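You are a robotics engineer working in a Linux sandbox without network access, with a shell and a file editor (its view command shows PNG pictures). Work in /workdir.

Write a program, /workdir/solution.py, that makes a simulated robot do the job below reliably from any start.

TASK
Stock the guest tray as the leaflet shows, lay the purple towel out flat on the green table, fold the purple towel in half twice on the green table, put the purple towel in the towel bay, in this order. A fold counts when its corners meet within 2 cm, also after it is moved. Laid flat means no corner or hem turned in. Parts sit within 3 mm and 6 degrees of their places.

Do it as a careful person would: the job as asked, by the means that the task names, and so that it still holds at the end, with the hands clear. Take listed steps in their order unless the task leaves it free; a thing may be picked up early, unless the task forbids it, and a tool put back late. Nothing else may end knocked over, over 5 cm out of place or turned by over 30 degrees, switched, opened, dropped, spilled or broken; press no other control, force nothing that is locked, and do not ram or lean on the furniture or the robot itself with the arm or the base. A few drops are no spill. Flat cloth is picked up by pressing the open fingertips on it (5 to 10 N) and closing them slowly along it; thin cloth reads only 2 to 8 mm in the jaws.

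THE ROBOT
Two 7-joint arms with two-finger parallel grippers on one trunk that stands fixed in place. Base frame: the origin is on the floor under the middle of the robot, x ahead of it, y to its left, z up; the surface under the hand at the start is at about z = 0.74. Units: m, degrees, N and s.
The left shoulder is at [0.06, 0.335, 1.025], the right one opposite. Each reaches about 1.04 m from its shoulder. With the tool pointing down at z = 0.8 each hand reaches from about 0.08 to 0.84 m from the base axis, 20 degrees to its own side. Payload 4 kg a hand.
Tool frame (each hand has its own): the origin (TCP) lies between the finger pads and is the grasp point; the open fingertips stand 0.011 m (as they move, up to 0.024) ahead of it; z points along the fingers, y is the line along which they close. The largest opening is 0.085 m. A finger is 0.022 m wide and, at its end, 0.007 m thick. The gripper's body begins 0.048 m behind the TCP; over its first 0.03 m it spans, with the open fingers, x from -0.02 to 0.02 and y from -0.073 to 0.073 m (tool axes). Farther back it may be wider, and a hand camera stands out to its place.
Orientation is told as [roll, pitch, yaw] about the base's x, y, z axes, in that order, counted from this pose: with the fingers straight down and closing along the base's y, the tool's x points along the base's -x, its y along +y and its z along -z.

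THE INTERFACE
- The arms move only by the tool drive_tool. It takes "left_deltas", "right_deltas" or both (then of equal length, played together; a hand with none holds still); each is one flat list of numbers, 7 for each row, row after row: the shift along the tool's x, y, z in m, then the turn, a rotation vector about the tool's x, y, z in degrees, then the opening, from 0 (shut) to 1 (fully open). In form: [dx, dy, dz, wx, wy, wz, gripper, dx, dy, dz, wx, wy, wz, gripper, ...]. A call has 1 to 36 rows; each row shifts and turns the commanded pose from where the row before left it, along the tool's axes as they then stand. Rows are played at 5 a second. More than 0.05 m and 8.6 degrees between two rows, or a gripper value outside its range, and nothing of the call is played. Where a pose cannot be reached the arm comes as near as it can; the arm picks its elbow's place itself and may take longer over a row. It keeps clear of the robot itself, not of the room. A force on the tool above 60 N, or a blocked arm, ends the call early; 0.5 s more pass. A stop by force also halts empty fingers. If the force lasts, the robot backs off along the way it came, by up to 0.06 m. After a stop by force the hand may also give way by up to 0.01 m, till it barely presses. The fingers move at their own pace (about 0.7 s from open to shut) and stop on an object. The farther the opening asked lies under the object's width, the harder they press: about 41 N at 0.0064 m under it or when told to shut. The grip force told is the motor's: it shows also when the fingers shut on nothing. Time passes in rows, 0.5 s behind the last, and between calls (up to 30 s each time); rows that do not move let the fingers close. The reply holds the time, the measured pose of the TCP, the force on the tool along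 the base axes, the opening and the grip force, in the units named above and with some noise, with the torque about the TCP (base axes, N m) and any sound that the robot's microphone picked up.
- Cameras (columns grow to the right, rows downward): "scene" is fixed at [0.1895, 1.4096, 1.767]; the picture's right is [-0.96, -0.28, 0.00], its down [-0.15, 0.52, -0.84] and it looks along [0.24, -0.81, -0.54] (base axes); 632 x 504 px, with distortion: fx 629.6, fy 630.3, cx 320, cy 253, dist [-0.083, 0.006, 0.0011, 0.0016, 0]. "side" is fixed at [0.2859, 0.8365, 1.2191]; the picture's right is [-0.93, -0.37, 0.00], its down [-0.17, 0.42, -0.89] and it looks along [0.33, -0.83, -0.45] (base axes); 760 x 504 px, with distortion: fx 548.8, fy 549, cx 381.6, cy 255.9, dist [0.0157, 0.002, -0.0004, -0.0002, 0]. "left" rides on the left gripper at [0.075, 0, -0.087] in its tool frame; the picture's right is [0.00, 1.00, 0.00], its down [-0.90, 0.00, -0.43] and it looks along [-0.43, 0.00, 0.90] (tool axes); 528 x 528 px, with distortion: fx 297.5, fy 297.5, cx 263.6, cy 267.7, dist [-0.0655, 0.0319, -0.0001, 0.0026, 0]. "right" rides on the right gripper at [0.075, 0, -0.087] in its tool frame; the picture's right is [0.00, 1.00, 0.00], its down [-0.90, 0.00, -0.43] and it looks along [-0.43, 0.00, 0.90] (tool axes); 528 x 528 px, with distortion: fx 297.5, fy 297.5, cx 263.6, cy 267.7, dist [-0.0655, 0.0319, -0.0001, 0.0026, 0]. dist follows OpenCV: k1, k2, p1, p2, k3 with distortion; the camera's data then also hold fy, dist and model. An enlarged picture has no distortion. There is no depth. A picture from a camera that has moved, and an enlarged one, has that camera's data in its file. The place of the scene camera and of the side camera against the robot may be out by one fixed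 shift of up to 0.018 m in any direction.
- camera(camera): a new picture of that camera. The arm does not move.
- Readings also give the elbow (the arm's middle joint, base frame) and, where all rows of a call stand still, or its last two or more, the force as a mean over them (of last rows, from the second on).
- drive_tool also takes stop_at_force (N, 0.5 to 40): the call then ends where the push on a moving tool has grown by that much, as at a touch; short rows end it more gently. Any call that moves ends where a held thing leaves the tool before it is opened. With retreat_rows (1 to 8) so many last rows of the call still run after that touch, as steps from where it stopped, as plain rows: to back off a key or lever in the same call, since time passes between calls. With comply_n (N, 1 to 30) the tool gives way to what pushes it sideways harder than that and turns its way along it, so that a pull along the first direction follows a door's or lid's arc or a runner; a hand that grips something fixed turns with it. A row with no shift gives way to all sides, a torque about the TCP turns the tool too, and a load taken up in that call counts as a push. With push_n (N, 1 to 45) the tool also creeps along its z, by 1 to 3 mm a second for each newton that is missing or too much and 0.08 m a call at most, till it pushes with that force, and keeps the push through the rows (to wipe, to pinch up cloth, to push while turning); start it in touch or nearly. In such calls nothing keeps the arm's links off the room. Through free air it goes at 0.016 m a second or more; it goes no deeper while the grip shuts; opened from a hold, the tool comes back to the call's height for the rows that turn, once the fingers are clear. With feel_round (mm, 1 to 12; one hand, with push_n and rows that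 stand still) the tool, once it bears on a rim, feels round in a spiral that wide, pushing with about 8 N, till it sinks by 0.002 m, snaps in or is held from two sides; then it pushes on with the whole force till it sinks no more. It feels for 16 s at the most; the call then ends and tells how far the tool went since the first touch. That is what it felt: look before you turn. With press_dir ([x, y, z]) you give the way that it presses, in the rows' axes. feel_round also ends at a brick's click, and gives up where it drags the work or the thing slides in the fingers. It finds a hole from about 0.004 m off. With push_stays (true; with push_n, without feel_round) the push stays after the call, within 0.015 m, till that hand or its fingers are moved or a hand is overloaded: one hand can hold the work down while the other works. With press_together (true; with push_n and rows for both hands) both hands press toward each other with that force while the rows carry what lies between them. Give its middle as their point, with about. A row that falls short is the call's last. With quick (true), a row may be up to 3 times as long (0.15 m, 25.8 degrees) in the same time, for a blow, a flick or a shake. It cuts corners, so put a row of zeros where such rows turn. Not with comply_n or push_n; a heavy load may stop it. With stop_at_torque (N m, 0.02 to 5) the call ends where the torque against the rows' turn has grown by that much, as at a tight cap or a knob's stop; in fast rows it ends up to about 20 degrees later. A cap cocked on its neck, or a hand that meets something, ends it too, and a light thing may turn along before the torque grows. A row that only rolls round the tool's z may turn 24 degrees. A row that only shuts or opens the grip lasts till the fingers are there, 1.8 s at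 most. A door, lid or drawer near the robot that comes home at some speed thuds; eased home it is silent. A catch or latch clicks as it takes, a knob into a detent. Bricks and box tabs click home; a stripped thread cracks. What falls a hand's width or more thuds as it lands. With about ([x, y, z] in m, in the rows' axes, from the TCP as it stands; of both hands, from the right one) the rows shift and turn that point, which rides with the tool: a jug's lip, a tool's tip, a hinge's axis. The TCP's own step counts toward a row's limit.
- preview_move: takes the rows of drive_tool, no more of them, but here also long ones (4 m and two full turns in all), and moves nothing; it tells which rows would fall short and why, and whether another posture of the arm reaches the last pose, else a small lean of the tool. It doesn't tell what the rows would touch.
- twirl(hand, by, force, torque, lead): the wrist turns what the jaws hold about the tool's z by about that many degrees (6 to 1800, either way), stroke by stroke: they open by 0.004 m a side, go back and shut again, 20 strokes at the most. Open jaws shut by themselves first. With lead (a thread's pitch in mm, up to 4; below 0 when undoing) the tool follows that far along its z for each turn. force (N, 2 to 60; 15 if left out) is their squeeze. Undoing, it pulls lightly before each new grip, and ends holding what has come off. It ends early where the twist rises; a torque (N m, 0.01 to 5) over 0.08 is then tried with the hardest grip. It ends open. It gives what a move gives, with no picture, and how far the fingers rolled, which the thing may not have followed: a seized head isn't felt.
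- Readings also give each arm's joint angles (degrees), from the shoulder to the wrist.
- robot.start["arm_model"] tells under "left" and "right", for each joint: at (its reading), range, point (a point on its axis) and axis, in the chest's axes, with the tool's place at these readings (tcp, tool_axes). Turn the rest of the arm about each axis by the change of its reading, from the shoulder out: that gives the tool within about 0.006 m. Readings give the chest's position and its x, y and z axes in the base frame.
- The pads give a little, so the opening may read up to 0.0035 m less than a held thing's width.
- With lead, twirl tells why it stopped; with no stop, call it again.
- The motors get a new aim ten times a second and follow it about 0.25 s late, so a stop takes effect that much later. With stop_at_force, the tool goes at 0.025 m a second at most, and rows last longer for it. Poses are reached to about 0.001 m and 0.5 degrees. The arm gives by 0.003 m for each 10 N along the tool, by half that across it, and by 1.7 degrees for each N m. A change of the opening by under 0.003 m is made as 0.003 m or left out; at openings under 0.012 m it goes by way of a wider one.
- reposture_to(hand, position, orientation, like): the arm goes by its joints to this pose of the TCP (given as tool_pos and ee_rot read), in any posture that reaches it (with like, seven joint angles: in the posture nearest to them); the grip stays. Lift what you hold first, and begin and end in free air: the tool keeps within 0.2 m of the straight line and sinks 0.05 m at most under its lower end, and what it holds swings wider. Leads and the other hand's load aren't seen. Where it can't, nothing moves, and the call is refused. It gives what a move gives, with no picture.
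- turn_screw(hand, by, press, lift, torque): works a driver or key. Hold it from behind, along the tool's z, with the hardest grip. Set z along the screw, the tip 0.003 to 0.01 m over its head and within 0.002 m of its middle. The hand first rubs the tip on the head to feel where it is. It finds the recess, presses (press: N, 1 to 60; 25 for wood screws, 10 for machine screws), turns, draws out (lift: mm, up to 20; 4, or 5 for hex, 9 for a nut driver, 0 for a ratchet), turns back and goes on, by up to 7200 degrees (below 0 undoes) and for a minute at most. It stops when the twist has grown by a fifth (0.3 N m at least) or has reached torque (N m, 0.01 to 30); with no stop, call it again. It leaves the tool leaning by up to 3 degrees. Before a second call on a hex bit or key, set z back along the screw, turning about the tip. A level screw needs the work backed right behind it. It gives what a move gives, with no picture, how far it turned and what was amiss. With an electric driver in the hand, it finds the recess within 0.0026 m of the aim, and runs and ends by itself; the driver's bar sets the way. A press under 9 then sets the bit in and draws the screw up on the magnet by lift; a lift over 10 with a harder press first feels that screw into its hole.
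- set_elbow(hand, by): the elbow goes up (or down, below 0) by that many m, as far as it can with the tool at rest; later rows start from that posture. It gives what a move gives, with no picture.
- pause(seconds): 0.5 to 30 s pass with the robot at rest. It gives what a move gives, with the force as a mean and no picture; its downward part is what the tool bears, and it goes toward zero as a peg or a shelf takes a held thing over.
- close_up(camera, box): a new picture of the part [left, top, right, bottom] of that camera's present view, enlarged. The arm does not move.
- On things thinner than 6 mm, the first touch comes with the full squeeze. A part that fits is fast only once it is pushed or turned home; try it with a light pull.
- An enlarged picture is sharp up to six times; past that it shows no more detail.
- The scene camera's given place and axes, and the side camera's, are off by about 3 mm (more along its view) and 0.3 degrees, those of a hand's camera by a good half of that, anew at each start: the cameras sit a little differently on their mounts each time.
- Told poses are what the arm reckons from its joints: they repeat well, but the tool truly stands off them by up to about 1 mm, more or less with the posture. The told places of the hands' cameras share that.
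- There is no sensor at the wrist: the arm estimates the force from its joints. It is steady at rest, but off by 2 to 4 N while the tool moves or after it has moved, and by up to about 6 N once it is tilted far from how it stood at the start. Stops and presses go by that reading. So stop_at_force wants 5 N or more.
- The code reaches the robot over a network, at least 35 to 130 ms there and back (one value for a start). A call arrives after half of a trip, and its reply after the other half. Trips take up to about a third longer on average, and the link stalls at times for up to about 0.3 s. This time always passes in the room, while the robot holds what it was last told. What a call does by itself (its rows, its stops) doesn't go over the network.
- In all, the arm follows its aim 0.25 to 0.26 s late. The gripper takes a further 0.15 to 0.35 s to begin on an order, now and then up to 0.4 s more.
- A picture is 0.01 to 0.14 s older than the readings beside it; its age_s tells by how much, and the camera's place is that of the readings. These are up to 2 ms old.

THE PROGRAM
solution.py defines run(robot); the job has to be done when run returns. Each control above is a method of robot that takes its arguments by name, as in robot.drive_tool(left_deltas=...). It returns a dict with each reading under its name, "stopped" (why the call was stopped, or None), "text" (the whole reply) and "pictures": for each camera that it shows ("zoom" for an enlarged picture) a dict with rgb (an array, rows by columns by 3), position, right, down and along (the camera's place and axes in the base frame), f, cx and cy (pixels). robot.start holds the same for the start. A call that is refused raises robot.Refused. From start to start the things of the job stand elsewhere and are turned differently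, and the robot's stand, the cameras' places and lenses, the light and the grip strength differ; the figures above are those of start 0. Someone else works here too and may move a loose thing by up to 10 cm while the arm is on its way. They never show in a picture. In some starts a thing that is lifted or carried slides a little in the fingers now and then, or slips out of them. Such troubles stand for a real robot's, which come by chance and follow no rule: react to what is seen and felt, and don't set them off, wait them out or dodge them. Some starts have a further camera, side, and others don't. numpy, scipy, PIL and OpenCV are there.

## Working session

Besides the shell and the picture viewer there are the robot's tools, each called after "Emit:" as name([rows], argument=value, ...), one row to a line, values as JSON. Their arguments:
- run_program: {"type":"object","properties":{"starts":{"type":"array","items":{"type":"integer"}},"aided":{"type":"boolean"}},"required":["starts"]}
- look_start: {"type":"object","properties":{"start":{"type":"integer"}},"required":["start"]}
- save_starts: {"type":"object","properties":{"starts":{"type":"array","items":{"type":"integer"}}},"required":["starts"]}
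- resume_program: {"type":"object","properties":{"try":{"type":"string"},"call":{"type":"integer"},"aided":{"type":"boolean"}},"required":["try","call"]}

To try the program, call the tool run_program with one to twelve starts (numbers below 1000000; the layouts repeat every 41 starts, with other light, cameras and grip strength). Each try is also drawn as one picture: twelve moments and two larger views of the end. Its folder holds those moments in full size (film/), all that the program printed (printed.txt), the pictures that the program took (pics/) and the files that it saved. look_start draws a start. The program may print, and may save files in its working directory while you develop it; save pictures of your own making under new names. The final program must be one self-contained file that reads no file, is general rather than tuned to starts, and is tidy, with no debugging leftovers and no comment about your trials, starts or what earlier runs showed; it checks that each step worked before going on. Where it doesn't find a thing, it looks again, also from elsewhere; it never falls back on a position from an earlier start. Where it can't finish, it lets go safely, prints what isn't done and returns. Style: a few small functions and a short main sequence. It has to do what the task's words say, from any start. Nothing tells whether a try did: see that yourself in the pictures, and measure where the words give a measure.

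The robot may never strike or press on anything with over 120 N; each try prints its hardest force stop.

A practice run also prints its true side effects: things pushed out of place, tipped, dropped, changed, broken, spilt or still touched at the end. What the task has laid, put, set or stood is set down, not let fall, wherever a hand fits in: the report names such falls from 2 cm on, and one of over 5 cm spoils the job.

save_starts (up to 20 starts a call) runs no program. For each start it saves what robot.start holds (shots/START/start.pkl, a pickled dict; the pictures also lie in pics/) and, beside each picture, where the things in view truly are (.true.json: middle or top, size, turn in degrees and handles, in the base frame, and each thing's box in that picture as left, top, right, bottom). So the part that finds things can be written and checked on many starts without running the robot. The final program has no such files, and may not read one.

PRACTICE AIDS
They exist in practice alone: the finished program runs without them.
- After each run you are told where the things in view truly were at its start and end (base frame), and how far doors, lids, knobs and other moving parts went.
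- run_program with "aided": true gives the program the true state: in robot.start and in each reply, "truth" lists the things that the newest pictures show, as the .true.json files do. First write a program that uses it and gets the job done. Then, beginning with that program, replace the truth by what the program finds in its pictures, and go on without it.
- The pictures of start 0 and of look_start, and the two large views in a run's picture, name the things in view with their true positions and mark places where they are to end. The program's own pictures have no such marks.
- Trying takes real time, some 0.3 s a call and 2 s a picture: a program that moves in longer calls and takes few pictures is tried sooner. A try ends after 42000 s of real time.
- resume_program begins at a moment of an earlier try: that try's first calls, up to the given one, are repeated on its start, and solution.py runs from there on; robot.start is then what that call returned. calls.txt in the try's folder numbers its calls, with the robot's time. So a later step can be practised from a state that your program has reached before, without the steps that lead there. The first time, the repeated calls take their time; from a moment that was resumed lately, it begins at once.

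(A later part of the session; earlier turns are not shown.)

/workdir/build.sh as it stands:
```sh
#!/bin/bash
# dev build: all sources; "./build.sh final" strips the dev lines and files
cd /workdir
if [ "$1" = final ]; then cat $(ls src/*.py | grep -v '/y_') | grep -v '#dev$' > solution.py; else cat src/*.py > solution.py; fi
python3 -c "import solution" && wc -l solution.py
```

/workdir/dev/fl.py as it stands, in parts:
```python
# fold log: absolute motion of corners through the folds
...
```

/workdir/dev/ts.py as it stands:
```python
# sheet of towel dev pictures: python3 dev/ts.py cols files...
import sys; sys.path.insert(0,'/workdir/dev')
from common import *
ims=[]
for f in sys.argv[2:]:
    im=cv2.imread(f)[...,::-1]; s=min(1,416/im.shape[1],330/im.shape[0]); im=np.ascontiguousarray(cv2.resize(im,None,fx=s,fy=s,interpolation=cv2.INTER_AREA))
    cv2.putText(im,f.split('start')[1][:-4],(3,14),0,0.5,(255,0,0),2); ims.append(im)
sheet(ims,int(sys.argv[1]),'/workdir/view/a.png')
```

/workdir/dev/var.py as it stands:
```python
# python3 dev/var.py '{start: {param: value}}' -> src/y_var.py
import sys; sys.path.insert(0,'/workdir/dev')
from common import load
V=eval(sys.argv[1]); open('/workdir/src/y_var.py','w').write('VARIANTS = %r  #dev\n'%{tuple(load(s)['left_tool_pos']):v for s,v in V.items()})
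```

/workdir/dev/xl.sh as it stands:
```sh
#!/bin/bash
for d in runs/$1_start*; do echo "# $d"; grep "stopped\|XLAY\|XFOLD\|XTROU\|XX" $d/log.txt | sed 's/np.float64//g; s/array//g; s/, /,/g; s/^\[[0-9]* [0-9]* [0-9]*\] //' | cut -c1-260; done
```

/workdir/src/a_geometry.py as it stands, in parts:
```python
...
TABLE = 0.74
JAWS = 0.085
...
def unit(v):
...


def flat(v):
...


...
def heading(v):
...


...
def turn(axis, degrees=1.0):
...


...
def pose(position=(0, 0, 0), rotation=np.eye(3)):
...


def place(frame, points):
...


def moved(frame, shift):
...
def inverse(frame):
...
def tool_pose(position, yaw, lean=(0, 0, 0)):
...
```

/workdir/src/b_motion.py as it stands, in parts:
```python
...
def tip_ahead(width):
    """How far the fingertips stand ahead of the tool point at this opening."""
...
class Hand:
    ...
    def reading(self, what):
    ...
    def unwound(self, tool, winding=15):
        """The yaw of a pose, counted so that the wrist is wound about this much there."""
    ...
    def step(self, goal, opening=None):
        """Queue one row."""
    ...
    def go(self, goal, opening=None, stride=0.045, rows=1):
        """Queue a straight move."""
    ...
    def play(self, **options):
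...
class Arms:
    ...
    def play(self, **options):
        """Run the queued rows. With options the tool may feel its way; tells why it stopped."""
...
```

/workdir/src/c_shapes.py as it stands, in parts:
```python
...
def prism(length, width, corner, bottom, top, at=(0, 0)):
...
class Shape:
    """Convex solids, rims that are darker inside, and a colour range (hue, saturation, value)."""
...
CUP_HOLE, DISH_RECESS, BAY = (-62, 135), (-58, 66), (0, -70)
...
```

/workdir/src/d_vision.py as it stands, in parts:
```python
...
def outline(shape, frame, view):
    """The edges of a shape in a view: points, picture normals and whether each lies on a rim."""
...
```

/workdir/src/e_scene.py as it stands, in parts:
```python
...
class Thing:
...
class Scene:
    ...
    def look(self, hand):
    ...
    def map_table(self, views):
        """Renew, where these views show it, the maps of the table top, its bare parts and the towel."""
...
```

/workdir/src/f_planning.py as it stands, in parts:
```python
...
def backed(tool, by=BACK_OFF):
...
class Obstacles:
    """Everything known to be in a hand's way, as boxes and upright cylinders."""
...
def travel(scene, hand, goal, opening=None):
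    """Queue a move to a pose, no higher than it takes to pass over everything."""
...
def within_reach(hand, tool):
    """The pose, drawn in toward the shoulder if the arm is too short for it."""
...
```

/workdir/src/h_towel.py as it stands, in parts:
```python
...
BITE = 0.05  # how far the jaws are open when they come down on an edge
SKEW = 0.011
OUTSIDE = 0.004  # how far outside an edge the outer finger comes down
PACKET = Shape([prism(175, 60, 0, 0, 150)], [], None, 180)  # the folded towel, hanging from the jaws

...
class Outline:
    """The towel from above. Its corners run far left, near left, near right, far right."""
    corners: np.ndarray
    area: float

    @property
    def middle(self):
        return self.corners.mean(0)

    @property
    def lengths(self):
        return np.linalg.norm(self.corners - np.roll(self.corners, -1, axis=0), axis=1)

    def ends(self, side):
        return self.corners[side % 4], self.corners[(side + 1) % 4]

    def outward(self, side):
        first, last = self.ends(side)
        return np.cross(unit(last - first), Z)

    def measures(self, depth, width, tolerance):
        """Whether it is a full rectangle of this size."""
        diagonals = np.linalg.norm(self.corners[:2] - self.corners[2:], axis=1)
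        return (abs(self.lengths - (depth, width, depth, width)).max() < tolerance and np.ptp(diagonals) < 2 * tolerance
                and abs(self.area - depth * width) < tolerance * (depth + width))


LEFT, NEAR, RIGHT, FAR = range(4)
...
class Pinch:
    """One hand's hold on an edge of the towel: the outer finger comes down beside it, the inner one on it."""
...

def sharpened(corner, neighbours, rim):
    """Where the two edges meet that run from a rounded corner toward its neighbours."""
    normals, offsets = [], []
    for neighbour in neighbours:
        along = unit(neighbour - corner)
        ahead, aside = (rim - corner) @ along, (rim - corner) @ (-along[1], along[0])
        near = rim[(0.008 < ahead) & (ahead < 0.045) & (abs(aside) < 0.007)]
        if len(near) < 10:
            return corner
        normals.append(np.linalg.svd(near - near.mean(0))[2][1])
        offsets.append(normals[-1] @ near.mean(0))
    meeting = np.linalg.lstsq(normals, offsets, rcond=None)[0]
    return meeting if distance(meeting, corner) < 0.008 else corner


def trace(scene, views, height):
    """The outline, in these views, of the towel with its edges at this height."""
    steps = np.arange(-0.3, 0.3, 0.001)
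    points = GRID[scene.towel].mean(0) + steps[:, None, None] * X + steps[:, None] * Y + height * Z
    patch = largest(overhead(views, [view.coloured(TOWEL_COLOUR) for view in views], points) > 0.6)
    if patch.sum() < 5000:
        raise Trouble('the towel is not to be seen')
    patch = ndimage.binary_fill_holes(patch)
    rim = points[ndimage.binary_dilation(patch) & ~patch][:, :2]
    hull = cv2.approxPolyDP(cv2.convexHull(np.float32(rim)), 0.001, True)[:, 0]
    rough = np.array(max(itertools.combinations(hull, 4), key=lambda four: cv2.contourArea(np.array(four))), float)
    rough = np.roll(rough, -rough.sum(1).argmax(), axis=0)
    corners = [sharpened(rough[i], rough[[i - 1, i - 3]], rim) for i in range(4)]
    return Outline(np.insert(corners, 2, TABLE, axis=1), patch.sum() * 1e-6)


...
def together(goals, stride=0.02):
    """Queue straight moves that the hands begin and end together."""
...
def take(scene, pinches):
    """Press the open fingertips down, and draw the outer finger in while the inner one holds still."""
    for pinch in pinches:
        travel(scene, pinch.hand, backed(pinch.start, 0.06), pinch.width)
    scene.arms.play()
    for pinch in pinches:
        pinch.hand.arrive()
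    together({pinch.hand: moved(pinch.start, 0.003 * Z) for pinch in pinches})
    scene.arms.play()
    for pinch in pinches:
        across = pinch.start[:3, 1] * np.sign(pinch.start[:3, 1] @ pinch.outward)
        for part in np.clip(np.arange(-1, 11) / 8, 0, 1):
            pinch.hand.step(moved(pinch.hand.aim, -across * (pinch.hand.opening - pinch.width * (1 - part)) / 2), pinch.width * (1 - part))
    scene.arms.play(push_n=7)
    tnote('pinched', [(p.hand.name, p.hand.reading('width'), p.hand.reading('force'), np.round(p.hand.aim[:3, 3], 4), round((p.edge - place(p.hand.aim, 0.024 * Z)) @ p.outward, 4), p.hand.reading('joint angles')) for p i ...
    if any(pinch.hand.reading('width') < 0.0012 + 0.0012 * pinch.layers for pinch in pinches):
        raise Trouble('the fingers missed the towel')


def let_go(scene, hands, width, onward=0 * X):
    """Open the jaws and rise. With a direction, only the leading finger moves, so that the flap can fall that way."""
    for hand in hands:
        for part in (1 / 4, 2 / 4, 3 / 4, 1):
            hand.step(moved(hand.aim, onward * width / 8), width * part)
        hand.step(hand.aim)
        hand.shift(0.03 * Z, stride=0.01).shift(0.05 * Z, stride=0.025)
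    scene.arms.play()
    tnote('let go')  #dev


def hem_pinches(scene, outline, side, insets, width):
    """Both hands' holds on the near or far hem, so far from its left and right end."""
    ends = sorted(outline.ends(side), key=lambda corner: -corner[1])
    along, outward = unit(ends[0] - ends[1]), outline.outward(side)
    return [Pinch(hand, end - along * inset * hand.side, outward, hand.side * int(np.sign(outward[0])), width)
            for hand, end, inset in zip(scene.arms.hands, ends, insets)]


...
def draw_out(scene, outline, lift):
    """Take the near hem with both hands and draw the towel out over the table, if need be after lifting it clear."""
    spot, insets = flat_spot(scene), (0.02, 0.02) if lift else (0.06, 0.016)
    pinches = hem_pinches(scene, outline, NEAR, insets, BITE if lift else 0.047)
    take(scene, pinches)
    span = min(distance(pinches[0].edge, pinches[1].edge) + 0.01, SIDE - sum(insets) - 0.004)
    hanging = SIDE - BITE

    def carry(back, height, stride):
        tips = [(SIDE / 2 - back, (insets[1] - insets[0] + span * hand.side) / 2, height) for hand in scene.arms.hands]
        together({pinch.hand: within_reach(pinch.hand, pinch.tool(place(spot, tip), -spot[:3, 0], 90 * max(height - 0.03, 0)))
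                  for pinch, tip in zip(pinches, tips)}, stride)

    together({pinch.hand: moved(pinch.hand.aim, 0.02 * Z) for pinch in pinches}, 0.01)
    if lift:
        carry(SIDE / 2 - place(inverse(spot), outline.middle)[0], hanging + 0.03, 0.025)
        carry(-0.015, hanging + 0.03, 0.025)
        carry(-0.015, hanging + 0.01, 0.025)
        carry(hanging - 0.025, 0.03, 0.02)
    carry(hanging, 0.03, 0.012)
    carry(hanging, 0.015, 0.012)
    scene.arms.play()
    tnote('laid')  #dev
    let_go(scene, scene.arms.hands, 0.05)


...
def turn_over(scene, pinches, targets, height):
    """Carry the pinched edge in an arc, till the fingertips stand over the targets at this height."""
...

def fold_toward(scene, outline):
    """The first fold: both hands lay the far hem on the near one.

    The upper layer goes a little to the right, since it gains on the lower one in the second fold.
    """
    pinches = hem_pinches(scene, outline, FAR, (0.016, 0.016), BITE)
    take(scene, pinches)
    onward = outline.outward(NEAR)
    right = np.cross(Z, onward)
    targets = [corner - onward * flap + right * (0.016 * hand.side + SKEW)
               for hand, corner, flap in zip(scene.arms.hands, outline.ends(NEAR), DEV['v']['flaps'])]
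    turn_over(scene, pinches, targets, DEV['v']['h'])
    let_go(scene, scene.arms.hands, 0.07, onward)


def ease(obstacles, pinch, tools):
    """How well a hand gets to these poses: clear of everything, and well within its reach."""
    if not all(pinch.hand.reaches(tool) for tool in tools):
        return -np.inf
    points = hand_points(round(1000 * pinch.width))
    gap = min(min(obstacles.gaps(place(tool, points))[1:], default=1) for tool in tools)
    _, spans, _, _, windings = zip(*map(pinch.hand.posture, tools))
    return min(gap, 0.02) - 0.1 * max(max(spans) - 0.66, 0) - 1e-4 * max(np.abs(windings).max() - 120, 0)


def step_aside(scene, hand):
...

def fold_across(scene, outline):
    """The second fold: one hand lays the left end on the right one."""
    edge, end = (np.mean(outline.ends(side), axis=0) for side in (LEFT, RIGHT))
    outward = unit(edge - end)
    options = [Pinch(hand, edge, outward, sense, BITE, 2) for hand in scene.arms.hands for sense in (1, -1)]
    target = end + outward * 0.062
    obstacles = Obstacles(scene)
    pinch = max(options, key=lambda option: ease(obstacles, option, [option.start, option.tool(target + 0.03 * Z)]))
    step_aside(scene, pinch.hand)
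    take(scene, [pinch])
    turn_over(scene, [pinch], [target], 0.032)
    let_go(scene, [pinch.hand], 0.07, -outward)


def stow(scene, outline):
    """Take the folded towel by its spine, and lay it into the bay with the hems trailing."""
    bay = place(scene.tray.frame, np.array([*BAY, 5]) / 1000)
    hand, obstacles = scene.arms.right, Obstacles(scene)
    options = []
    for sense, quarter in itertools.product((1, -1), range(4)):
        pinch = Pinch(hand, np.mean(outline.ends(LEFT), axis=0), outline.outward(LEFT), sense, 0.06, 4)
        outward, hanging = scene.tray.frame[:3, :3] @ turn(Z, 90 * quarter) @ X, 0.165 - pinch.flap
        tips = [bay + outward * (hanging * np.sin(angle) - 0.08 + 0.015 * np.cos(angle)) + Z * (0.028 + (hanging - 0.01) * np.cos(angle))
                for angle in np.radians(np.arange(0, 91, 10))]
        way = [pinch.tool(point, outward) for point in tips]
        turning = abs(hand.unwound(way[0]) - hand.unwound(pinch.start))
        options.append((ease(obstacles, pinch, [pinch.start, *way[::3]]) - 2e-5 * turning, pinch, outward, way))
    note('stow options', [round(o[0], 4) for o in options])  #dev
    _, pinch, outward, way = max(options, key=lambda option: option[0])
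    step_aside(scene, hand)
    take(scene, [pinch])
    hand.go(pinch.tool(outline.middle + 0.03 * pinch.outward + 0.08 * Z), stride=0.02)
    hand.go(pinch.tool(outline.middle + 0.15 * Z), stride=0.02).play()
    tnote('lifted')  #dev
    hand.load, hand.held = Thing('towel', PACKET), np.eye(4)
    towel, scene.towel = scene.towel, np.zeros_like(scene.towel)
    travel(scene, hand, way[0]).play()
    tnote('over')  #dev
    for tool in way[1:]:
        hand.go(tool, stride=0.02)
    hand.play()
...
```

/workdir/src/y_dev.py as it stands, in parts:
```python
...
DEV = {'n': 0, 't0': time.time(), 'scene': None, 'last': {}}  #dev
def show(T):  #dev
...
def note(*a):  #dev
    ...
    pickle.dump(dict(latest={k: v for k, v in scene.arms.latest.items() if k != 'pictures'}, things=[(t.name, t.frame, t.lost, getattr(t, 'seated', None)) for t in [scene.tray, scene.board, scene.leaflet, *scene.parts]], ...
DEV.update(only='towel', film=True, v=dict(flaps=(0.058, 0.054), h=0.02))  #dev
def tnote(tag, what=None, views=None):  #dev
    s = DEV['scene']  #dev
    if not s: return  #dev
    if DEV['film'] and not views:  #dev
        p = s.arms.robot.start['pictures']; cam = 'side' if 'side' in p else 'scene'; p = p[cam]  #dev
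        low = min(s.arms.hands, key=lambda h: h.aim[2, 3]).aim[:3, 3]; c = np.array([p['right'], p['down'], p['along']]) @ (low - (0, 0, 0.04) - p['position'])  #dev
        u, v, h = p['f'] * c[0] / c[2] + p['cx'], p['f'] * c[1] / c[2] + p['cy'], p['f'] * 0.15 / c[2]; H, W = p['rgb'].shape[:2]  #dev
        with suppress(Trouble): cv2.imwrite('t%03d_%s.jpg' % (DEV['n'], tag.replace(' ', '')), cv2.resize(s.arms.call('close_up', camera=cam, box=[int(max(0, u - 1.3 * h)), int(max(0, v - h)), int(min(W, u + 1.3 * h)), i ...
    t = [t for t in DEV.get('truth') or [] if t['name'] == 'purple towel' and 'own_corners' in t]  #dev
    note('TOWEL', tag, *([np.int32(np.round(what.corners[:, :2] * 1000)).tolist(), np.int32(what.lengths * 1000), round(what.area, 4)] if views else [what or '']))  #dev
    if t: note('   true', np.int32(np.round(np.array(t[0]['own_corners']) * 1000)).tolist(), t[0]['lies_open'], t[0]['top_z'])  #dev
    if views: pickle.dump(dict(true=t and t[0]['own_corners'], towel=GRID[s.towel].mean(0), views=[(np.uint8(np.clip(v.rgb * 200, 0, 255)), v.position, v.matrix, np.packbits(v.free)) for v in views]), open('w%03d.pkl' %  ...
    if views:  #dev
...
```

```bash
cd /workdir
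python3 - <<'E'
s=open('/workdir/src/h_towel.py').read()
def sub(a,b,cnt=1):
    global s
    assert a in s,a
    s=s.replace(a,b)
def cut(a,b,new):
    global s
    i=s.index(a); j=s.index(b,i) if b else len(s)
    s=s[:i]+new+s[j:]
sub("SKEW = 0.011\n","")
sub("    area: float\n","    area: float\n    rim: np.ndarray\n")
sub('''    def measures(''','''    def edge(self, point, outward):
        """How far out the towel reaches on a finger's breadth, along the line through a point."""
        near = self.rim[abs((self.rim - point) @ np.cross(Z, outward)) < 0.011]
        return point + outward * ((near - point) @ outward).max()

    def measures(''')
cut("    @property\n    def flap(self):","def sharpened",'''    @property
    def flap(self):
        """How much of the towel comes into the jaws."""
        return self.width - OUTSIDE

    def closing(self, width):
        """The pose at this opening with the inner finger on its spot and the outer one low over the table."""
        tilt = np.radians(5 * self.layers)
        tilt = min(tilt, 0.003 * self.layers / max(width, 0.001))
        inner = self.edge - self.outward * self.flap + Z * (0.0035 * self.layers)
        middle = inner + (self.outward * np.cos(tilt) - Z * np.sin(tilt)) * width / 2
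        return backed(self.tool(middle, tilt=np.degrees(tilt)), tip_ahead(width) - tip_ahead(0))

    @property
    def start(self):
        return self.closing(self.width)


''')
sub("    return Outline(np.insert(corners, 2, TABLE, axis=1), patch.sum() * 1e-6)","    return Outline(np.insert(corners, 2, TABLE, axis=1), patch.sum() * 1e-6, np.insert(rim, 2, TABLE, axis=1))")
cut("    together({pinch.hand: moved(pinch.start, 0.003 * Z)","    scene.arms.play(push_n=7)",'''    together({pinch.hand: moved(pinch.start, 0.002 * Z) for pinch in pinches})
    scene.arms.play()
    for pinch in pinches:
        widths = pinch.width * np.clip(np.arange(13, -4, -1) / 11, 0, 1)
        offset = pinch.hand.aim @ inverse(pinch.start)
        for leading, width in zip(widths[1:], widths):
            pinch.hand.step(offset @ pinch.closing((leading + width) / 2), width)
''')
sub("< 0.0012 + 0.0012 * pinch.layers for","< min(0.0026 * pinch.layers, 0.008) for")
cut("def let_go","def hem_pinches",'''def let_go(scene, hands, *strokes):
    """Open the jaws in strokes, each a shift of the hands and an opening, and rise."""
    for hand in hands:
        for shift, width in strokes:
            start, opening = hand.aim, max(hand.opening, hand.reading('width'))
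            for part in (1 / 4, 2 / 4, 3 / 4, 1, 1):
                hand.step(moved(start, shift * part), opening + (width - opening) * part)
        hand.shift(0.03 * Z, stride=0.01).shift(0.05 * Z, stride=0.025)
    scene.arms.play()
    tnote('let go')  #dev


def unroll(scene, hands, onward):
    """Let go of an edge that has been turned over: it is curled up in the jaws, and has to unroll onward."""
    let_go(scene, hands, (-0.018 * onward, 0.043), (0.045 * onward + 0.004 * Z, 0.06))


''')
sub("return [Pinch(hand, end - along * inset * hand.side, outward,","return [Pinch(hand, outline.edge(end - along * inset * hand.side, outward), outward,")
sub("let_go(scene, scene.arms.hands, 0.05)","let_go(scene, scene.arms.hands, (0 * Z, 0.05))")
cut("def fold_toward","def ease",'''def fold_toward(scene, outline):
    """The first fold: both hands lay the far hem on the near one.

    The upper layer goes a little to the right, since it gains on the lower one in the second fold.
    """
    pinches = hem_pinches(scene, outline, FAR, (0.016, 0.016), BITE)
    take(scene, pinches)
    onward = outline.outward(NEAR)
    right = np.cross(Z, onward)
    targets = [corner - onward * flap + right * (0.016 * hand.side + skew)
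               for hand, corner, flap, skew in zip(scene.arms.hands, outline.ends(NEAR), DEV['v']['flaps'], DEV['v']['skews'])]
    turn_over(scene, pinches, targets, DEV['v']['h'])
    unroll(scene, scene.arms.hands, onward)


''')
cut("def fold_across",None,'''def fold_across(scene, outline):
    """The second fold: one hand lays the left end on the right one, so that the near corners meet."""
    left, right = outline.ends(NEAR)
    outward = unit(left - right)
    edge = outline.edge(np.mean(outline.ends(LEFT), axis=0), outward)
    target = edge - outward * ((2 * edge - left - right) @ outward - DEV['v']['flap2'])
    options = [Pinch(hand, edge, outward, sense, BITE, 2) for hand in scene.arms.hands for sense in (1, -1)]
    obstacles = Obstacles(scene)
    pinch = max(options, key=lambda option: ease(obstacles, option, [option.start, option.tool(target + 0.03 * Z)]))
    step_aside(scene, pinch.hand)
    take(scene, [pinch])
    turn_over(scene, [pinch], [target], DEV['v']['h2'])
    unroll(scene, [pinch.hand], -outward)


def laying(pinch, tips, outward, hanging, lean):
    """The poses in which the hanging part of the folded towel is laid down, till the fingertips are over a point."""
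    way = [(-hanging, hanging + 0.05), (-hanging, hanging + 0.02), (-0.03, 0.045), (0, 0.02)]
    return [backed(tool_pose(tips + outward * ahead + Z * height, heading(outward) + 90 * pinch.sense, lean), tip_ahead(0))
            for ahead, height in way]


def stow(scene, outline):
    """Take the folded towel by its open end, which keeps the layers together, and lay it into the bay spine first."""
    hand, obstacles = scene.arms.right, Obstacles(scene)
    bay = place(scene.tray.frame, np.array([*BAY, 5]) / 1000)
    outward = unit(np.mean(outline.ends(RIGHT), axis=0) - np.mean(outline.ends(LEFT), axis=0))
    edge = outline.edge(outline.middle + 0.01 * outline.outward(NEAR), outward)
    inward = np.cross(Z, unit(flat(hand.shoulder - bay)))
    options = []
    for sense, quarter, lean in itertools.product((1, -1), range(4), (0, 8, 16, 24)):
        pinch = Pinch(hand, edge, outward, sense, 0.078, 4)
        hanging = (edge - outline.edge(edge, -outward)) @ outward - pinch.flap
        tips = (edge - outward * pinch.flap - outline.middle) @ turn(Z, heading(outward))
        laid = scene.tray.frame[:3, :3] @ turn(Z, 90 * quarter)
        way = laying(pinch, bay + laid @ tips, laid[:, 0], hanging, 10 * laid[:, 1] + lean * inward)
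        turning = abs(hand.unwound(way[0]) - hand.unwound(pinch.start))
        options.append((ease(obstacles, pinch, [pinch.start, *way]) - 2e-5 * turning - 2e-4 * lean, pinch, laid[:, 0], way))
    note('stow options', [round(o[0], 4) for o in options])  #dev
    _, pinch, onward, way = max(options, key=lambda option: option[0])
    step_aside(scene, hand)
    take(scene, [pinch])
    for tool in laying(pinch, edge - outward * pinch.flap, outward, hanging, 10 * np.cross(Z, outward))[::-1]:
        hand.go(tool, stride=0.018)
    hand.play()
    tnote('lifted')  #dev
    hand.load, hand.held = Thing('towel', PACKET), np.eye(4)
    towel, scene.towel = scene.towel, np.zeros_like(scene.towel)
    travel(scene, hand, way[0]).play()
    tnote('over')  #dev
    for tool in way[1:]:
        hand.go(tool, stride=0.015)
    hand.play()
    tnote('in')  #dev
    hand.load = None
    let_go(scene, [hand], (0.025 * onward + 0.005 * Z, 0.06))
    travel(scene, hand, within_reach(hand, moved(way[-1], 0.23 * Z)), JAWS).play()
    view = scene.look(hand)
    scene.map_table([view])
    tnote('stowed', trace(scene, [view], 0.025), [view])  #dev
    note('bay', show(scene.tray.frame @ pose(np.array([*BAY, 5]) / 1000)), 'outward', np.round(onward, 2))  #dev
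''')
sub("PACKET = Shape([prism(175, 60, 0, 0, 150)]","PACKET = Shape([prism(175, 100, 0, 0, 120)]")
open('/workdir/src/h_towel.py','w').write(s)
s=open('/workdir/src/y_dev.py').read()
sub("v=dict(flaps=(0.058, 0.054), h=0.02)","v=dict(flaps=(0.052, 0.047), skews=(0.015, 0.004), h=0.022, flap2=0.053, h2=0.034)")
sub("    if DEV['film'] and not views:","    if DEV['film'] and not views and (DEV['film'] is True or tag in DEV['film']):")
sub("film=True","film=('lifted', 'in', 'let go')")
open('/workdir/src/y_dev.py','w').write(s)
E
git init -q 2>/dev/null; mv src/y_exp.py dev/y_exp_033.py; mv src/y_rel.py dev/; cat > src/y_exp.py <<'E'
def mm(a): return np.int32(np.round(np.array(a) * 1000)).tolist()
E
cat >> dev/fl.py <<'E'
    # pairwise spreads before and after the stow, in the packet's axes
    for name in ('look','stowed'):
        e=[x for x in ev if x[0]==name][-1:]
        if e:
            c=e[0][1]; D=np.linalg.norm(c[:,None,:2]-c[None,:,:2],axis=-1); print(' ',name,'AB CD AD BC AC BD',np.int32(np.round([D[0,1],D[2,3],D[0,3],D[1,2],D[0,2],D[1,3]])).tolist(),'z',(c[:,2]-740).tolist(),end='')
    print(''.join('\n  '+l[:200] for l in L if 'stopped' in l or 'Trouble' in l))
E
python3 dev/var.py "{}" && ./build.sh; rm -rf .git
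```

```text
1657 solution.py
```

Emit:
run_program(starts=[4,5,8,20,10,13,0], aided=true)

```text
start 4: the program ran to its end; ended at 106 s after 64 calls; force stops 0; side effects: none; picture: runs/034_start4/film.png
truly, at the start (base frame, m): guest tray middle [0.621, -0.445, 0.753], turned -69.0 degrees; green rinsing cup middle [0.562, 0.339, 0.784], turned -90.0 degrees; green cup lid middle [0.472, 0.338, 0.761], turned -90.0 degrees; shampoo bottle middle [0.642, 0.224, 0.79], turned -90.0 degrees; body wash bottle middle [0.572, 0.224, 0.79], turned -90.0 degrees; white soap dish middle [0.364, 0.195, 0.754], turned -160.0 degrees; yellow soap bar middle [0.492, 0.238, 0.759], turned -90.0 degrees; toothbrush box middle [0.647, 0.359, 0.827], turned -90.0 degrees; toothbrush box middle [0.647, 0.299, 0.827], turned -90.0 degrees; purple towel middle [0.604, -0.063, 0.754], its own corners [[0.746, 0.042, 0.743], [0.507, 0.121, 0.744], [0.474, -0.17, 0.743], [0.664, -0.246, 0.758]], 63% lying open; green table top [0.72, -0.05, 0.74], turned -90.0 degrees; towel bay top [0.556, -0.47, 0.745], turned -69.0 degrees; grey parts board middle [0.527, 0.283, 0.753], turned -90.0 degrees
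truly, at the end (base frame, m): guest tray middle [0.621, -0.445, 0.753], turned -69.0 degrees; green rinsing cup middle [0.562, 0.339, 0.784], turned -90.0 degrees; green cup lid middle [0.472, 0.338, 0.761], turned -90.0 degrees; shampoo bottle middle [0.642, 0.224, 0.79], turned -90.0 degrees; body wash bottle middle [0.572, 0.224, 0.79], turned -90.0 degrees; white soap dish middle [0.364, 0.195, 0.754], turned -160.0 degrees; yellow soap bar middle [0.492, 0.238, 0.759], turned -90.0 degrees; toothbrush box middle [0.647, 0.359, 0.827], turned -90.0 degrees; toothbrush box middle [0.647, 0.299, 0.827], turned -90.0 degrees; purple towel middle [0.553, -0.459, 0.758], its own corners [[0.501, -0.548, 0.759], [0.491, -0.545, 0.765], [0.504, -0.552, 0.748], [0.51, -0.563, 0.755]], 28% lying open; green table top [0.72, -0.05, 0.74], turned -90.0 degrees; towel bay top [0.556, -0.47, 0.745], turned -69.0 degrees; grey parts board middle [0.527, 0.283, 0.753], turned -90.0 degrees

start 5: the program ran to its end; ended at 108 s after 64 calls; force stops 0; side effects: none; picture: runs/034_start5/film.png
truly, at the start (base frame, m): guest tray middle [0.642, -0.515, 0.753], turned 14.0 degrees; green rinsing cup middle [0.568, 0.348, 0.784], turned -94.0 degrees; green cup lid middle [0.478, 0.355, 0.761], turned -94.0 degrees; shampoo bottle middle [0.639, 0.227, 0.79], turned -94.0 degrees; body wash bottle middle [0.569, 0.233, 0.79], turned -94.0 degrees; white soap dish middle [0.376, 0.197, 0.755], turned 112.0 degrees; yellow soap bar middle [0.491, 0.253, 0.759], turned -94.0 degrees; toothbrush box middle [0.654, 0.362, 0.827], turned -94.0 degrees; toothbrush box middle [0.65, 0.302, 0.827], turned -94.0 degrees; purple towel middle [0.581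, -0.08, 0.754], its own corners [[0.712, 0.039, 0.743], [0.466, 0.093, 0.744], [0.463, -0.199, 0.743], [0.659, -0.255, 0.758]], 63% lying open; green table top [0.72, -0.05, 0.74], turned -90.0 degrees; towel bay top [0.659, -0.583, 0.745], turned 14.0 degrees; grey parts board middle [0.529, 0.296, 0.753], turned -94.0 degrees
truly, at the end (base frame, m): guest tray middle [0.642, -0.515, 0.753], turned 14.0 degrees; green rinsing cup middle [0.568, 0.348, 0.784], turned -94.0 degrees; green cup lid middle [0.478, 0.355, 0.761], turned -94.0 degrees; shampoo bottle middle [0.639, 0.227, 0.79], turned -94.0 degrees; body wash bottle middle [0.569, 0.233, 0.79], turned -94.0 degrees; white soap dish middle [0.376, 0.197, 0.755], turned 112.0 degrees; yellow soap bar middle [0.491, 0.253, 0.759], turned -94.0 degrees; toothbrush box middle [0.654, 0.362, 0.827], turned -94.0 degrees; toothbrush box middle [0.65, 0.302, 0.827], turned -94.0 degrees; purple towel middle [0.658, -0.572, 0.759], its own corners [[0.602, -0.66, 0.759], [0.599, -0.657, 0.765], [0.605, -0.659, 0.748], [0.607, -0.673, 0.752]], 27% lying open; green table top [0.72, -0.05, 0.74], turned -90.0 degrees; towel bay top [0.659, -0.583, 0.745], turned 14.0 degrees; grey parts board middle [0.529, 0.296, 0.753], turned -94.0 degrees
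truly, parts that move: brown carton front bottom flap turns from 90 (shut) to 0 (open) degrees: 0 at the start, 0 to 0 on the way, 0 at the end

start 8: the program ran to its end; ended at 107 s after 64 calls; force stops 0; side effects: none; picture: runs/034_start8/film.png
truly, at the start (base frame, m): guest tray middle [0.616, -0.453, 0.753], turned -64.0 degrees; green rinsing cup middle [0.541, 0.354, 0.784], turned -84.0 degrees; green cup lid middle [0.364, 0.344, 0.761], turned -94.0 degrees; shampoo bottle middle [0.634, 0.249, 0.79], turned -84.0 degrees; body wash bottle middle [0.564, 0.241, 0.79], turned -84.0 degrees; white soap dish middle [0.398, 0.264, 0.756], turned -7.0 degrees; yellow soap bar middle [0.483, 0.247, 0.759], turned -84.0 degrees; toothbrush box middle [0.624, 0.384, 0.827], turned -84.0 degrees; toothbrush box middle [0.63, 0.324, 0.827], turned -84.0 degrees; purple towel middle [0.608, -0.024, 0.754], its own corners [[0.738, 0.095, 0.743], [0.493, 0.149, 0.744], [0.49, -0.143, 0.743], [0.687, -0.199, 0.758]], 63% lying open; green table top [0.72, -0.05, 0.74], turned -90.0 degrees; towel bay top [0.553, -0.484, 0.745], turned -64.0 degrees; grey parts board middle [0.513, 0.296, 0.753], turned -84.0 degrees; leaflet middle [0.855, 0.059, 0.873], turned -105.0 degrees
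truly, at the end (base frame, m): guest tray middle [0.616, -0.453, 0.753], turned -64.0 degrees; green rinsing cup middle [0.541, 0.354, 0.784], turned -84.0 degrees; green cup lid middle [0.364, 0.344, 0.761], turned -94.0 degrees; shampoo bottle middle [0.634, 0.249, 0.79], turned -84.0 degrees; body wash bottle middle [0.564, 0.241, 0.79], turned -84.0 degrees; white soap dish middle [0.398, 0.264, 0.756], turned -7.0 degrees; yellow soap bar middle [0.483, 0.247, 0.759], turned -84.0 degrees; toothbrush box middle [0.624, 0.384, 0.827], turned -84.0 degrees; toothbrush box middle [0.63, 0.324, 0.827], turned -84.0 degrees; purple towel middle [0.547, -0.469, 0.759], its own corners [[0.501, -0.567, 0.757], [0.489, -0.562, 0.766], [0.508, -0.562, 0.748], [0.508, -0.572, 0.754]], 27% lying open; green table top [0.72, -0.05, 0.74], turned -90.0 degrees; towel bay top [0.553, -0.484, 0.745], turned -64.0 degrees; grey parts board middle [0.513, 0.296, 0.753], turned -84.0 degrees

start 20: the program ran to its end; ended at 131 s after 71 calls; force stops 0; side effects: none; picture: runs/034_start20/film.png
truly, at the start (base frame, m): guest tray middle [0.583, -0.528, 0.753], turned -41.0 degrees; green rinsing cup middle [0.57, 0.322, 0.784], turned -94.0 degrees; green cup lid middle [0.48, 0.329, 0.761], turned -94.0 degrees; shampoo bottle middle [0.641, 0.201, 0.79], turned -94.0 degrees; body wash bottle middle [0.407, 0.26, 0.79], turned 80.0 degrees; white soap dish middle [0.367, 0.346, 0.754], turned 115.0 degrees; yellow soap bar middle [0.369, 0.209, 0.758], turned 6.0 degrees; toothbrush box middle [0.656, 0.336, 0.827], turned -94.0 degrees; toothbrush box middle [0.652, 0.276, 0.827], turned -94.0 degrees; purple towel middle [0.548,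 -0.073, 0.754], its own corners [[0.697, 0.021, 0.743], [0.465, 0.117, 0.744], [0.411, -0.17, 0.743], [0.594, -0.26, 0.758]], 63% lying open; green table top [0.72, -0.1, 0.74], turned -90.0 degrees; towel bay top [0.537, -0.58, 0.745], turned -41.0 degrees; grey parts board middle [0.531, 0.27, 0.753], turned -94.0 degrees
truly, at the end (base frame, m): guest tray middle [0.583, -0.528, 0.753], turned -41.0 degrees; green rinsing cup middle [0.57, 0.322, 0.784], turned -94.0 degrees; green cup lid middle [0.48, 0.329, 0.761], turned -94.0 degrees; shampoo bottle middle [0.641, 0.201, 0.79], turned -94.0 degrees; body wash bottle middle [0.407, 0.26, 0.79], turned 80.0 degrees; white soap dish middle [0.367, 0.346, 0.754], turned 115.0 degrees; yellow soap bar middle [0.369, 0.209, 0.758], turned 6.0 degrees; toothbrush box middle [0.656, 0.336, 0.827], turned -94.0 degrees; toothbrush box middle [0.652, 0.276, 0.827], turned -94.0 degrees; purple towel middle [0.542, -0.575, 0.761], its own corners [[0.437, -0.579, 0.759], [0.442, -0.581, 0.772], [0.441, -0.587, 0.748], [0.434, -0.589, 0.754]], 27% lying open; green table top [0.72, -0.1, 0.74], turned -90.0 degrees; towel bay top [0.537, -0.58, 0.745], turned -41.0 degrees; grey parts board middle [0.531, 0.27, 0.753], turned -94.0 degrees

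start 10: the program ran to its end; ended at 115 s after 64 calls; force stops 0; side effects: none; picture: runs/034_start10/film.png
truly, at the start (base frame, m): guest tray middle [0.731, -0.587, 0.753], turned 29.0 degrees; green rinsing cup middle [0.409, 0.241, 0.784], turned 68.0 degrees; green cup lid middle [0.501, 0.226, 0.761], turned -89.0 degrees; shampoo bottle middle [0.674, 0.116, 0.79], turned -89.0 degrees; body wash bottle middle [0.604, 0.114, 0.79], turned -89.0 degrees; white soap dish middle [0.42, 0.127, 0.756], turned -46.0 degrees; yellow soap bar middle [0.524, 0.127, 0.759], turned -89.0 degrees; toothbrush box middle [0.675, 0.251, 0.827], turned -89.0 degrees; toothbrush box middle [0.677, 0.191, 0.827], turned -89.0 degrees; purple towel middle [0.646, -0.116, 0.754], its own corners [[0.778, 0.001, 0.743], [0.534, 0.058, 0.744], [0.526, -0.233, 0.743], [0.722, -0.293, 0.758]], 63% lying open; green table top [0.77, -0.15, 0.74], turned -90.0 degrees; towel bay top [0.765, -0.649, 0.745], turned 29.0 degrees; grey parts board middle [0.557, 0.173, 0.753], turned -89.0 degrees
truly, at the end (base frame, m): guest tray middle [0.731, -0.587, 0.753], turned 29.0 degrees; green rinsing cup middle [0.409, 0.241, 0.784], turned 68.0 degrees; green cup lid middle [0.501, 0.226, 0.761], turned -89.0 degrees; shampoo bottle middle [0.674, 0.116, 0.79], turned -89.0 degrees; body wash bottle middle [0.604, 0.114, 0.79], turned -89.0 degrees; white soap dish middle [0.42, 0.127, 0.756], turned -46.0 degrees; yellow soap bar middle [0.524, 0.127, 0.759], turned -89.0 degrees; toothbrush box middle [0.675, 0.251, 0.827], turned -89.0 degrees; toothbrush box middle [0.677, 0.191, 0.827], turned -89.0 degrees; purple towel middle [0.768, -0.645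, 0.761], its own corners [[0.717, -0.735, 0.759], [0.714, -0.735, 0.772], [0.716, -0.723, 0.748], [0.724, -0.736, 0.753]], 25% lying open; green table top [0.77, -0.15, 0.74], turned -90.0 degrees; towel bay top [0.765, -0.649, 0.745], turned 29.0 degrees; grey parts board middle [0.557, 0.173, 0.753], turned -89.0 degrees

start 13: the program ran to its end; ended at 111 s after 64 calls; force stops 0; side effects: none; picture: runs/034_start13/film.png
truly, at the start (base frame, m): guest tray middle [0.686, -0.429, 0.753], turned 78.0 degrees; green rinsing cup middle [0.351, 0.398, 0.782], turned 171.0 degrees; green cup lid middle [0.462, 0.383, 0.761], turned -93.0 degrees; shampoo bottle middle [0.688, 0.241, 0.783], turned 0.0 degrees; body wash bottle middle [0.556, 0.263, 0.79], turned -93.0 degrees; white soap dish middle [0.371, 0.283, 0.756], turned -18.0 degrees; yellow soap bar middle [0.477, 0.282, 0.759], turned -93.0 degrees; toothbrush box middle [0.638, 0.394, 0.827], turned -93.0 degrees; toothbrush box middle [0.635, 0.334, 0.827], turned -93.0 degrees; purple towel middle [0.582, -0.002, 0.754], its own corners [[0.696, 0.133, 0.743], [0.446, 0.155, 0.744], [0.48, -0.135, 0.743], [0.682, -0.166, 0.758]], 62% lying open; green table top [0.72, 0.0, 0.74], turned -90.0 degrees; towel bay top [0.755, -0.443, 0.745], turned 78.0 degrees; grey parts board middle [0.514, 0.325, 0.753], turned -93.0 degrees; leaflet middle [0.867, 0.029, 0.873], turned -77.0 degrees
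truly, at the end (base frame, m): guest tray middle [0.686, -0.429, 0.753], turned 78.0 degrees; green rinsing cup middle [0.351, 0.398, 0.782], turned 171.0 degrees; green cup lid middle [0.462, 0.383, 0.761], turned -93.0 degrees; shampoo bottle middle [0.688, 0.241, 0.783], turned 0.0 degrees; body wash bottle middle [0.556, 0.263, 0.79], turned -93.0 degrees; white soap dish middle [0.371, 0.283, 0.756], turned -18.0 degrees; yellow soap bar middle [0.477, 0.282, 0.759], turned -93.0 degrees; toothbrush box middle [0.638, 0.394, 0.827], turned -93.0 degrees; toothbrush box middle [0.635, 0.334, 0.827], turned -93.0 degrees; purple towel middle [0.758, -0.434, 0.758], its own corners [[0.664, -0.49, 0.758], [0.659, -0.481, 0.765], [0.667, -0.478, 0.748], [0.664, -0.489, 0.752]], 26% lying open; green table top [0.72, 0.0, 0.74], turned -90.0 degrees; towel bay top [0.755, -0.443, 0.745], turned 78.0 degrees; grey parts board middle [0.514, 0.325, 0.753], turned -93.0 degrees
truly, parts that move: brown carton back bottom flap turns from 90 (shut) to 0 (open) degrees: 0 at the start, 0 to 0 on the way, 0 at the end; brown carton front bottom flap turns from 90 (shut) to 0 (open) degrees: 0 at the start, 0 to 0 on the way, 0 at the end

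start 0: the program ran to its end; ended at 112 s after 64 calls; force stops 0; side effects: none; picture: runs/034_start0/film.png
truly, at the start (base frame, m): guest tray middle [0.596, -0.404, 0.753], turned 20.0 degrees; green rinsing cup middle [0.565, 0.404, 0.784], turned -92.0 degrees; green cup lid middle [0.408, 0.394, 0.761], turned 3.0 degrees; shampoo bottle middle [0.641, 0.286, 0.79], turned -92.0 degrees; body wash bottle middle [0.571, 0.289, 0.79], turned -92.0 degrees; white soap dish middle [0.366, 0.254, 0.755], turned 50.0 degrees; yellow soap bar middle [0.492, 0.306, 0.759], turned -92.0 degrees; toothbrush box middle [0.651, 0.421, 0.827], turned -92.0 degrees; toothbrush box middle [0.649, 0.361, 0.827], turned -92.0 degrees; purple towel middle [0.604, 0.005, 0.754], its own corners [[0.731, 0.129, 0.743], [0.484, 0.175, 0.744], [0.489, -0.117, 0.743], [0.687, -0.168, 0.758]], 62% lying open; green table top [0.72, 0.0, 0.74], turned -90.0 degrees; towel bay top [0.619, -0.47, 0.745], turned 20.0 degrees; grey parts board middle [0.529, 0.35, 0.753], turned -92.0 degrees; leaflet middle [0.874, 0.087, 0.873], turned -105.0 degrees
truly, at the end (base frame, m): guest tray middle [0.596, -0.404, 0.753], turned 19.0 degrees; green rinsing cup middle [0.565, 0.404, 0.784], turned -92.0 degrees; green cup lid middle [0.408, 0.394, 0.761], turned 3.0 degrees; shampoo bottle middle [0.641, 0.286, 0.79], turned -92.0 degrees; body wash bottle middle [0.571, 0.289, 0.79], turned -92.0 degrees; white soap dish middle [0.366, 0.254, 0.755], turned 50.0 degrees; yellow soap bar middle [0.492, 0.306, 0.759], turned -92.0 degrees; toothbrush box middle [0.651, 0.421, 0.827], turned -92.0 degrees; toothbrush box middle [0.649, 0.361, 0.827],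 turned -92.0 degrees; purple towel middle [0.619, -0.465, 0.759], its own corners [[0.568, -0.558, 0.758], [0.563, -0.553, 0.767], [0.574, -0.557, 0.748], [0.568, -0.555, 0.753]], 27% lying open; green table top [0.72, 0.0, 0.74], turned -90.0 degrees; towel bay top [0.619, -0.47, 0.745], turned 19.0 degrees; grey parts board middle [0.529, 0.35, 0.753], turned -92.0 degrees
```

```bash
cd /workdir; python3 dev/fl.py 034; tail -n 3 runs/034_start*/printed.txt | grep -v "^$" | cut -c1-200
```

```text
# 034_start0
 f1 w ['0.0044', '0.0044'] B,C onward: pinch [0,-1] turn [2,-1] rel [2,0] | A-B0,D-C0 held [[-49,11],[-45,6]] end [[-10,5],[0,7]]
 f2 w ['0.0068'] pinch AB [[-4,16,12],[-27,5,0]] held-C0 [[-1,-26,60],[-16,-99,23],[0,0,0],[1,5,16]] end-C0 [[5,1],[10,-11],[0,0],[4,5]]
  look AB CD AD BC AC BD [13, 6, 4, 15, 5, 17] z [14, 21, 3, 9]  stowed AB CD AD BC AC BD [7, 6, 3, 12, 6, 5] z [18, 27, 8, 13]
# 034_start10
 f1 w ['0.0055', '0.0051'] B,C onward: pinch [-2,0] turn [-2,0] rel [-2,2] | A-B0,D-C0 held [[-50,15],[-43,5]] end [[-4,9],[0,2]]
 f2 w ['0.0076'] pinch AB [[-7,7,14],[-25,1,0]] held-C0 [[2,-30,57],[-19,-95,26],[1,1,0],[-1,3,17]] end-C0 [[7,-4],[5,-8],[1,1],[2,4]]
  look AB CD AD BC AC BD [4, 3, 10, 9, 8, 12] z [13, 21, 3, 11]  stowed AB CD AD BC AC BD [3, 15, 7, 12, 12, 10] z [19, 32, 8, 13]
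# 034_start13
 f1 w ['0.0048', '0.0044'] B,C onward: pinch [-2,-2] turn [-2,-1] rel [-2,0] | A-B0,D-C0 held [[-52,16],[-45,9]] end [[-6,6],[-3,8]]
 f2 w ['0.0067'] pinch AB [[-11,17,28],[-29,2,0]] held-C0 [[-2,-21,60],[-14,-89,23],[1,0,0],[-2,6,16]] end-C0 [[-1,7],[2,0],[1,0],[0,6]]
  look AB CD AD BC AC BD [8, 6, 1, 1, 7, 6] z [14, 21, 3, 8]  stowed AB CD AD BC AC BD [10, 11, 1, 9, 12, 9] z [18, 25, 8, 12]
# 034_start20
 f1 w ['0.0053', '0.0045'] B,C onward: pinch [0,0] turn [-1,2] rel [-1,2] | A-B0,D-C0 held [[-49,17],[-42,3]] end [[-4,12],[-3,4]]
 f2 w ['0.0075'] pinch AB [[-4,5,2],[-25,3,0]] held-C0 [[0,-35,55],[-12,-83,29],[1,1,0],[-3,2,17]] end-C0 [[-1,-2],[-6,-6],[1,1],[-1,3]]
  look AB CD AD BC AC BD [6, 3, 5, 10, 4, 10] z [14, 25, 3, 9]  stowed AB CD AD BC AC BD [5, 7, 10, 6, 9, 11] z [19, 32, 8, 14]
# 034_start4
 f1 w ['0.0055', '0.0053'] B,C onward: pinch [0,0] turn [1,0] rel [0,2] | A-B0,D-C0 held [[-49,13],[-45,10]] end [[-4,8],[-2,8]]
 f2 w ['0.0071'] pinch AB [[-8,17,21],[-28,5,0]] held-C0 [[-3,-30,62],[-17,-97,26],[0,1,0],[-3,8,17]] end-C0 [[2,-1],[6,-7],[0,1],[0,8]]
  look AB CD AD BC AC BD [7, 7, 9, 10, 3, 16] z [14, 21, 3, 9]  stowed AB CD AD BC AC BD [10, 13, 17, 15, 5, 26] z [19, 25, 8, 15]
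# 034_start5
 f1 w ['0.0044', '0.0044'] B,C onward: pinch [-1,0] turn [-1,0] rel [-1,2] | A-B0,D-C0 held [[-50,15],[-44,6]] end [[-4,9],[-1,4]]
 f2 w ['0.0064'] pinch AB [[-4,13,19],[-26,1,0]] held-C0 [[-3,-32,57],[-21,-95,27],[1,1,0],[-2,5,15]] end-C0 [[-2,-4],[-2,-6],[1,1],[0,5]]
  look AB CD AD BC AC BD [2, 4, 9, 8, 6, 11] z [14, 21, 3, 9]  stowed AB CD AD BC AC BD [4, 14, 14, 6, 3, 18] z [19, 25, 8, 12]
# 034_start8
 f1 w ['0.0044', '0.0052'] B,C onward: pinch [0,-2] turn [0,-2] rel [-1,0] | A-B0,D-C0 held [[-51,13],[-43,5]] end [[-7,4],[2,3]]
 f2 w ['0.0075'] pinch AB [[-11,14,22],[-26,3,0]] held-C0 [[1,-31,61],[-12,-98,25],[0,1,0],[3,2,17]] end-C0 [[8,-3],[12,-13],[0,0],[6,2]]
  look AB CD AD BC AC BD [11, 6, 4, 18, 8, 16] z [14, 21, 3, 8]  stowed AB CD AD BC AC BD [13, 10, 9, 19, 9, 21] z [17, 26, 8, 14]
==> runs/034_start0/printed.txt <==
==> runs/034_start10/printed.txt <==
==> runs/034_start13/printed.txt <==
==> runs/034_start20/printed.txt <==
==> runs/034_start4/printed.txt <==
==> runs/034_start5/printed.txt <==
==> runs/034_start8/printed.txt <==
```

```bash
cd /workdir; python3 dev/ts.py 4 $(for s in 4 8 10 20; do ls runs/034_start$s/t*_lifted.jpg runs/034_start$s/t*_in.jpg; ls runs/034_start$s/t*_letgo.jpg | tail -1; ls runs/034_start$s/t*_stowed.jpg; done); grep -h "stow options\|^.*bay" runs/034_start*/log.txt | sed 's/np.float64//g' | cut -c1-150 | grep bay
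```

```text
[64 112 932] bay [ 619.7 -468.   743.6] yaw 20.1 tilt 0.2 outward [ 0.34 -0.94 -0.  ]
[64 115 942] bay [ 762.7 -650.6  744. ] yaw 28.5 tilt 0.1 outward [ 0.48 -0.88 -0.  ]
[64 111 918] bay [ 754.8 -443.2  743.9] yaw 77.9 tilt 0.2 outward [-0.21 -0.98 -0.  ]
[71 131 1100] bay [ 536.3 -580.   744.6] yaw -41.1 tilt 0.2 outward [-0.66 -0.75  0.  ]
[64 106 886] bay [ 555.  -470.1  744.3] yaw -69.2 tilt 0.1 outward [ 0.36 -0.93 -0.  ]
[64 108 878] bay [ 657.3 -580.8  743.2] yaw 14.5 tilt 0.3 outward [ 0.25 -0.97 -0.  ]
[64 107 884] bay [ 551.8 -484.6  745.4] yaw -63.8 tilt 0.2 outward [ 0.44 -0.9  -0.  ]
```

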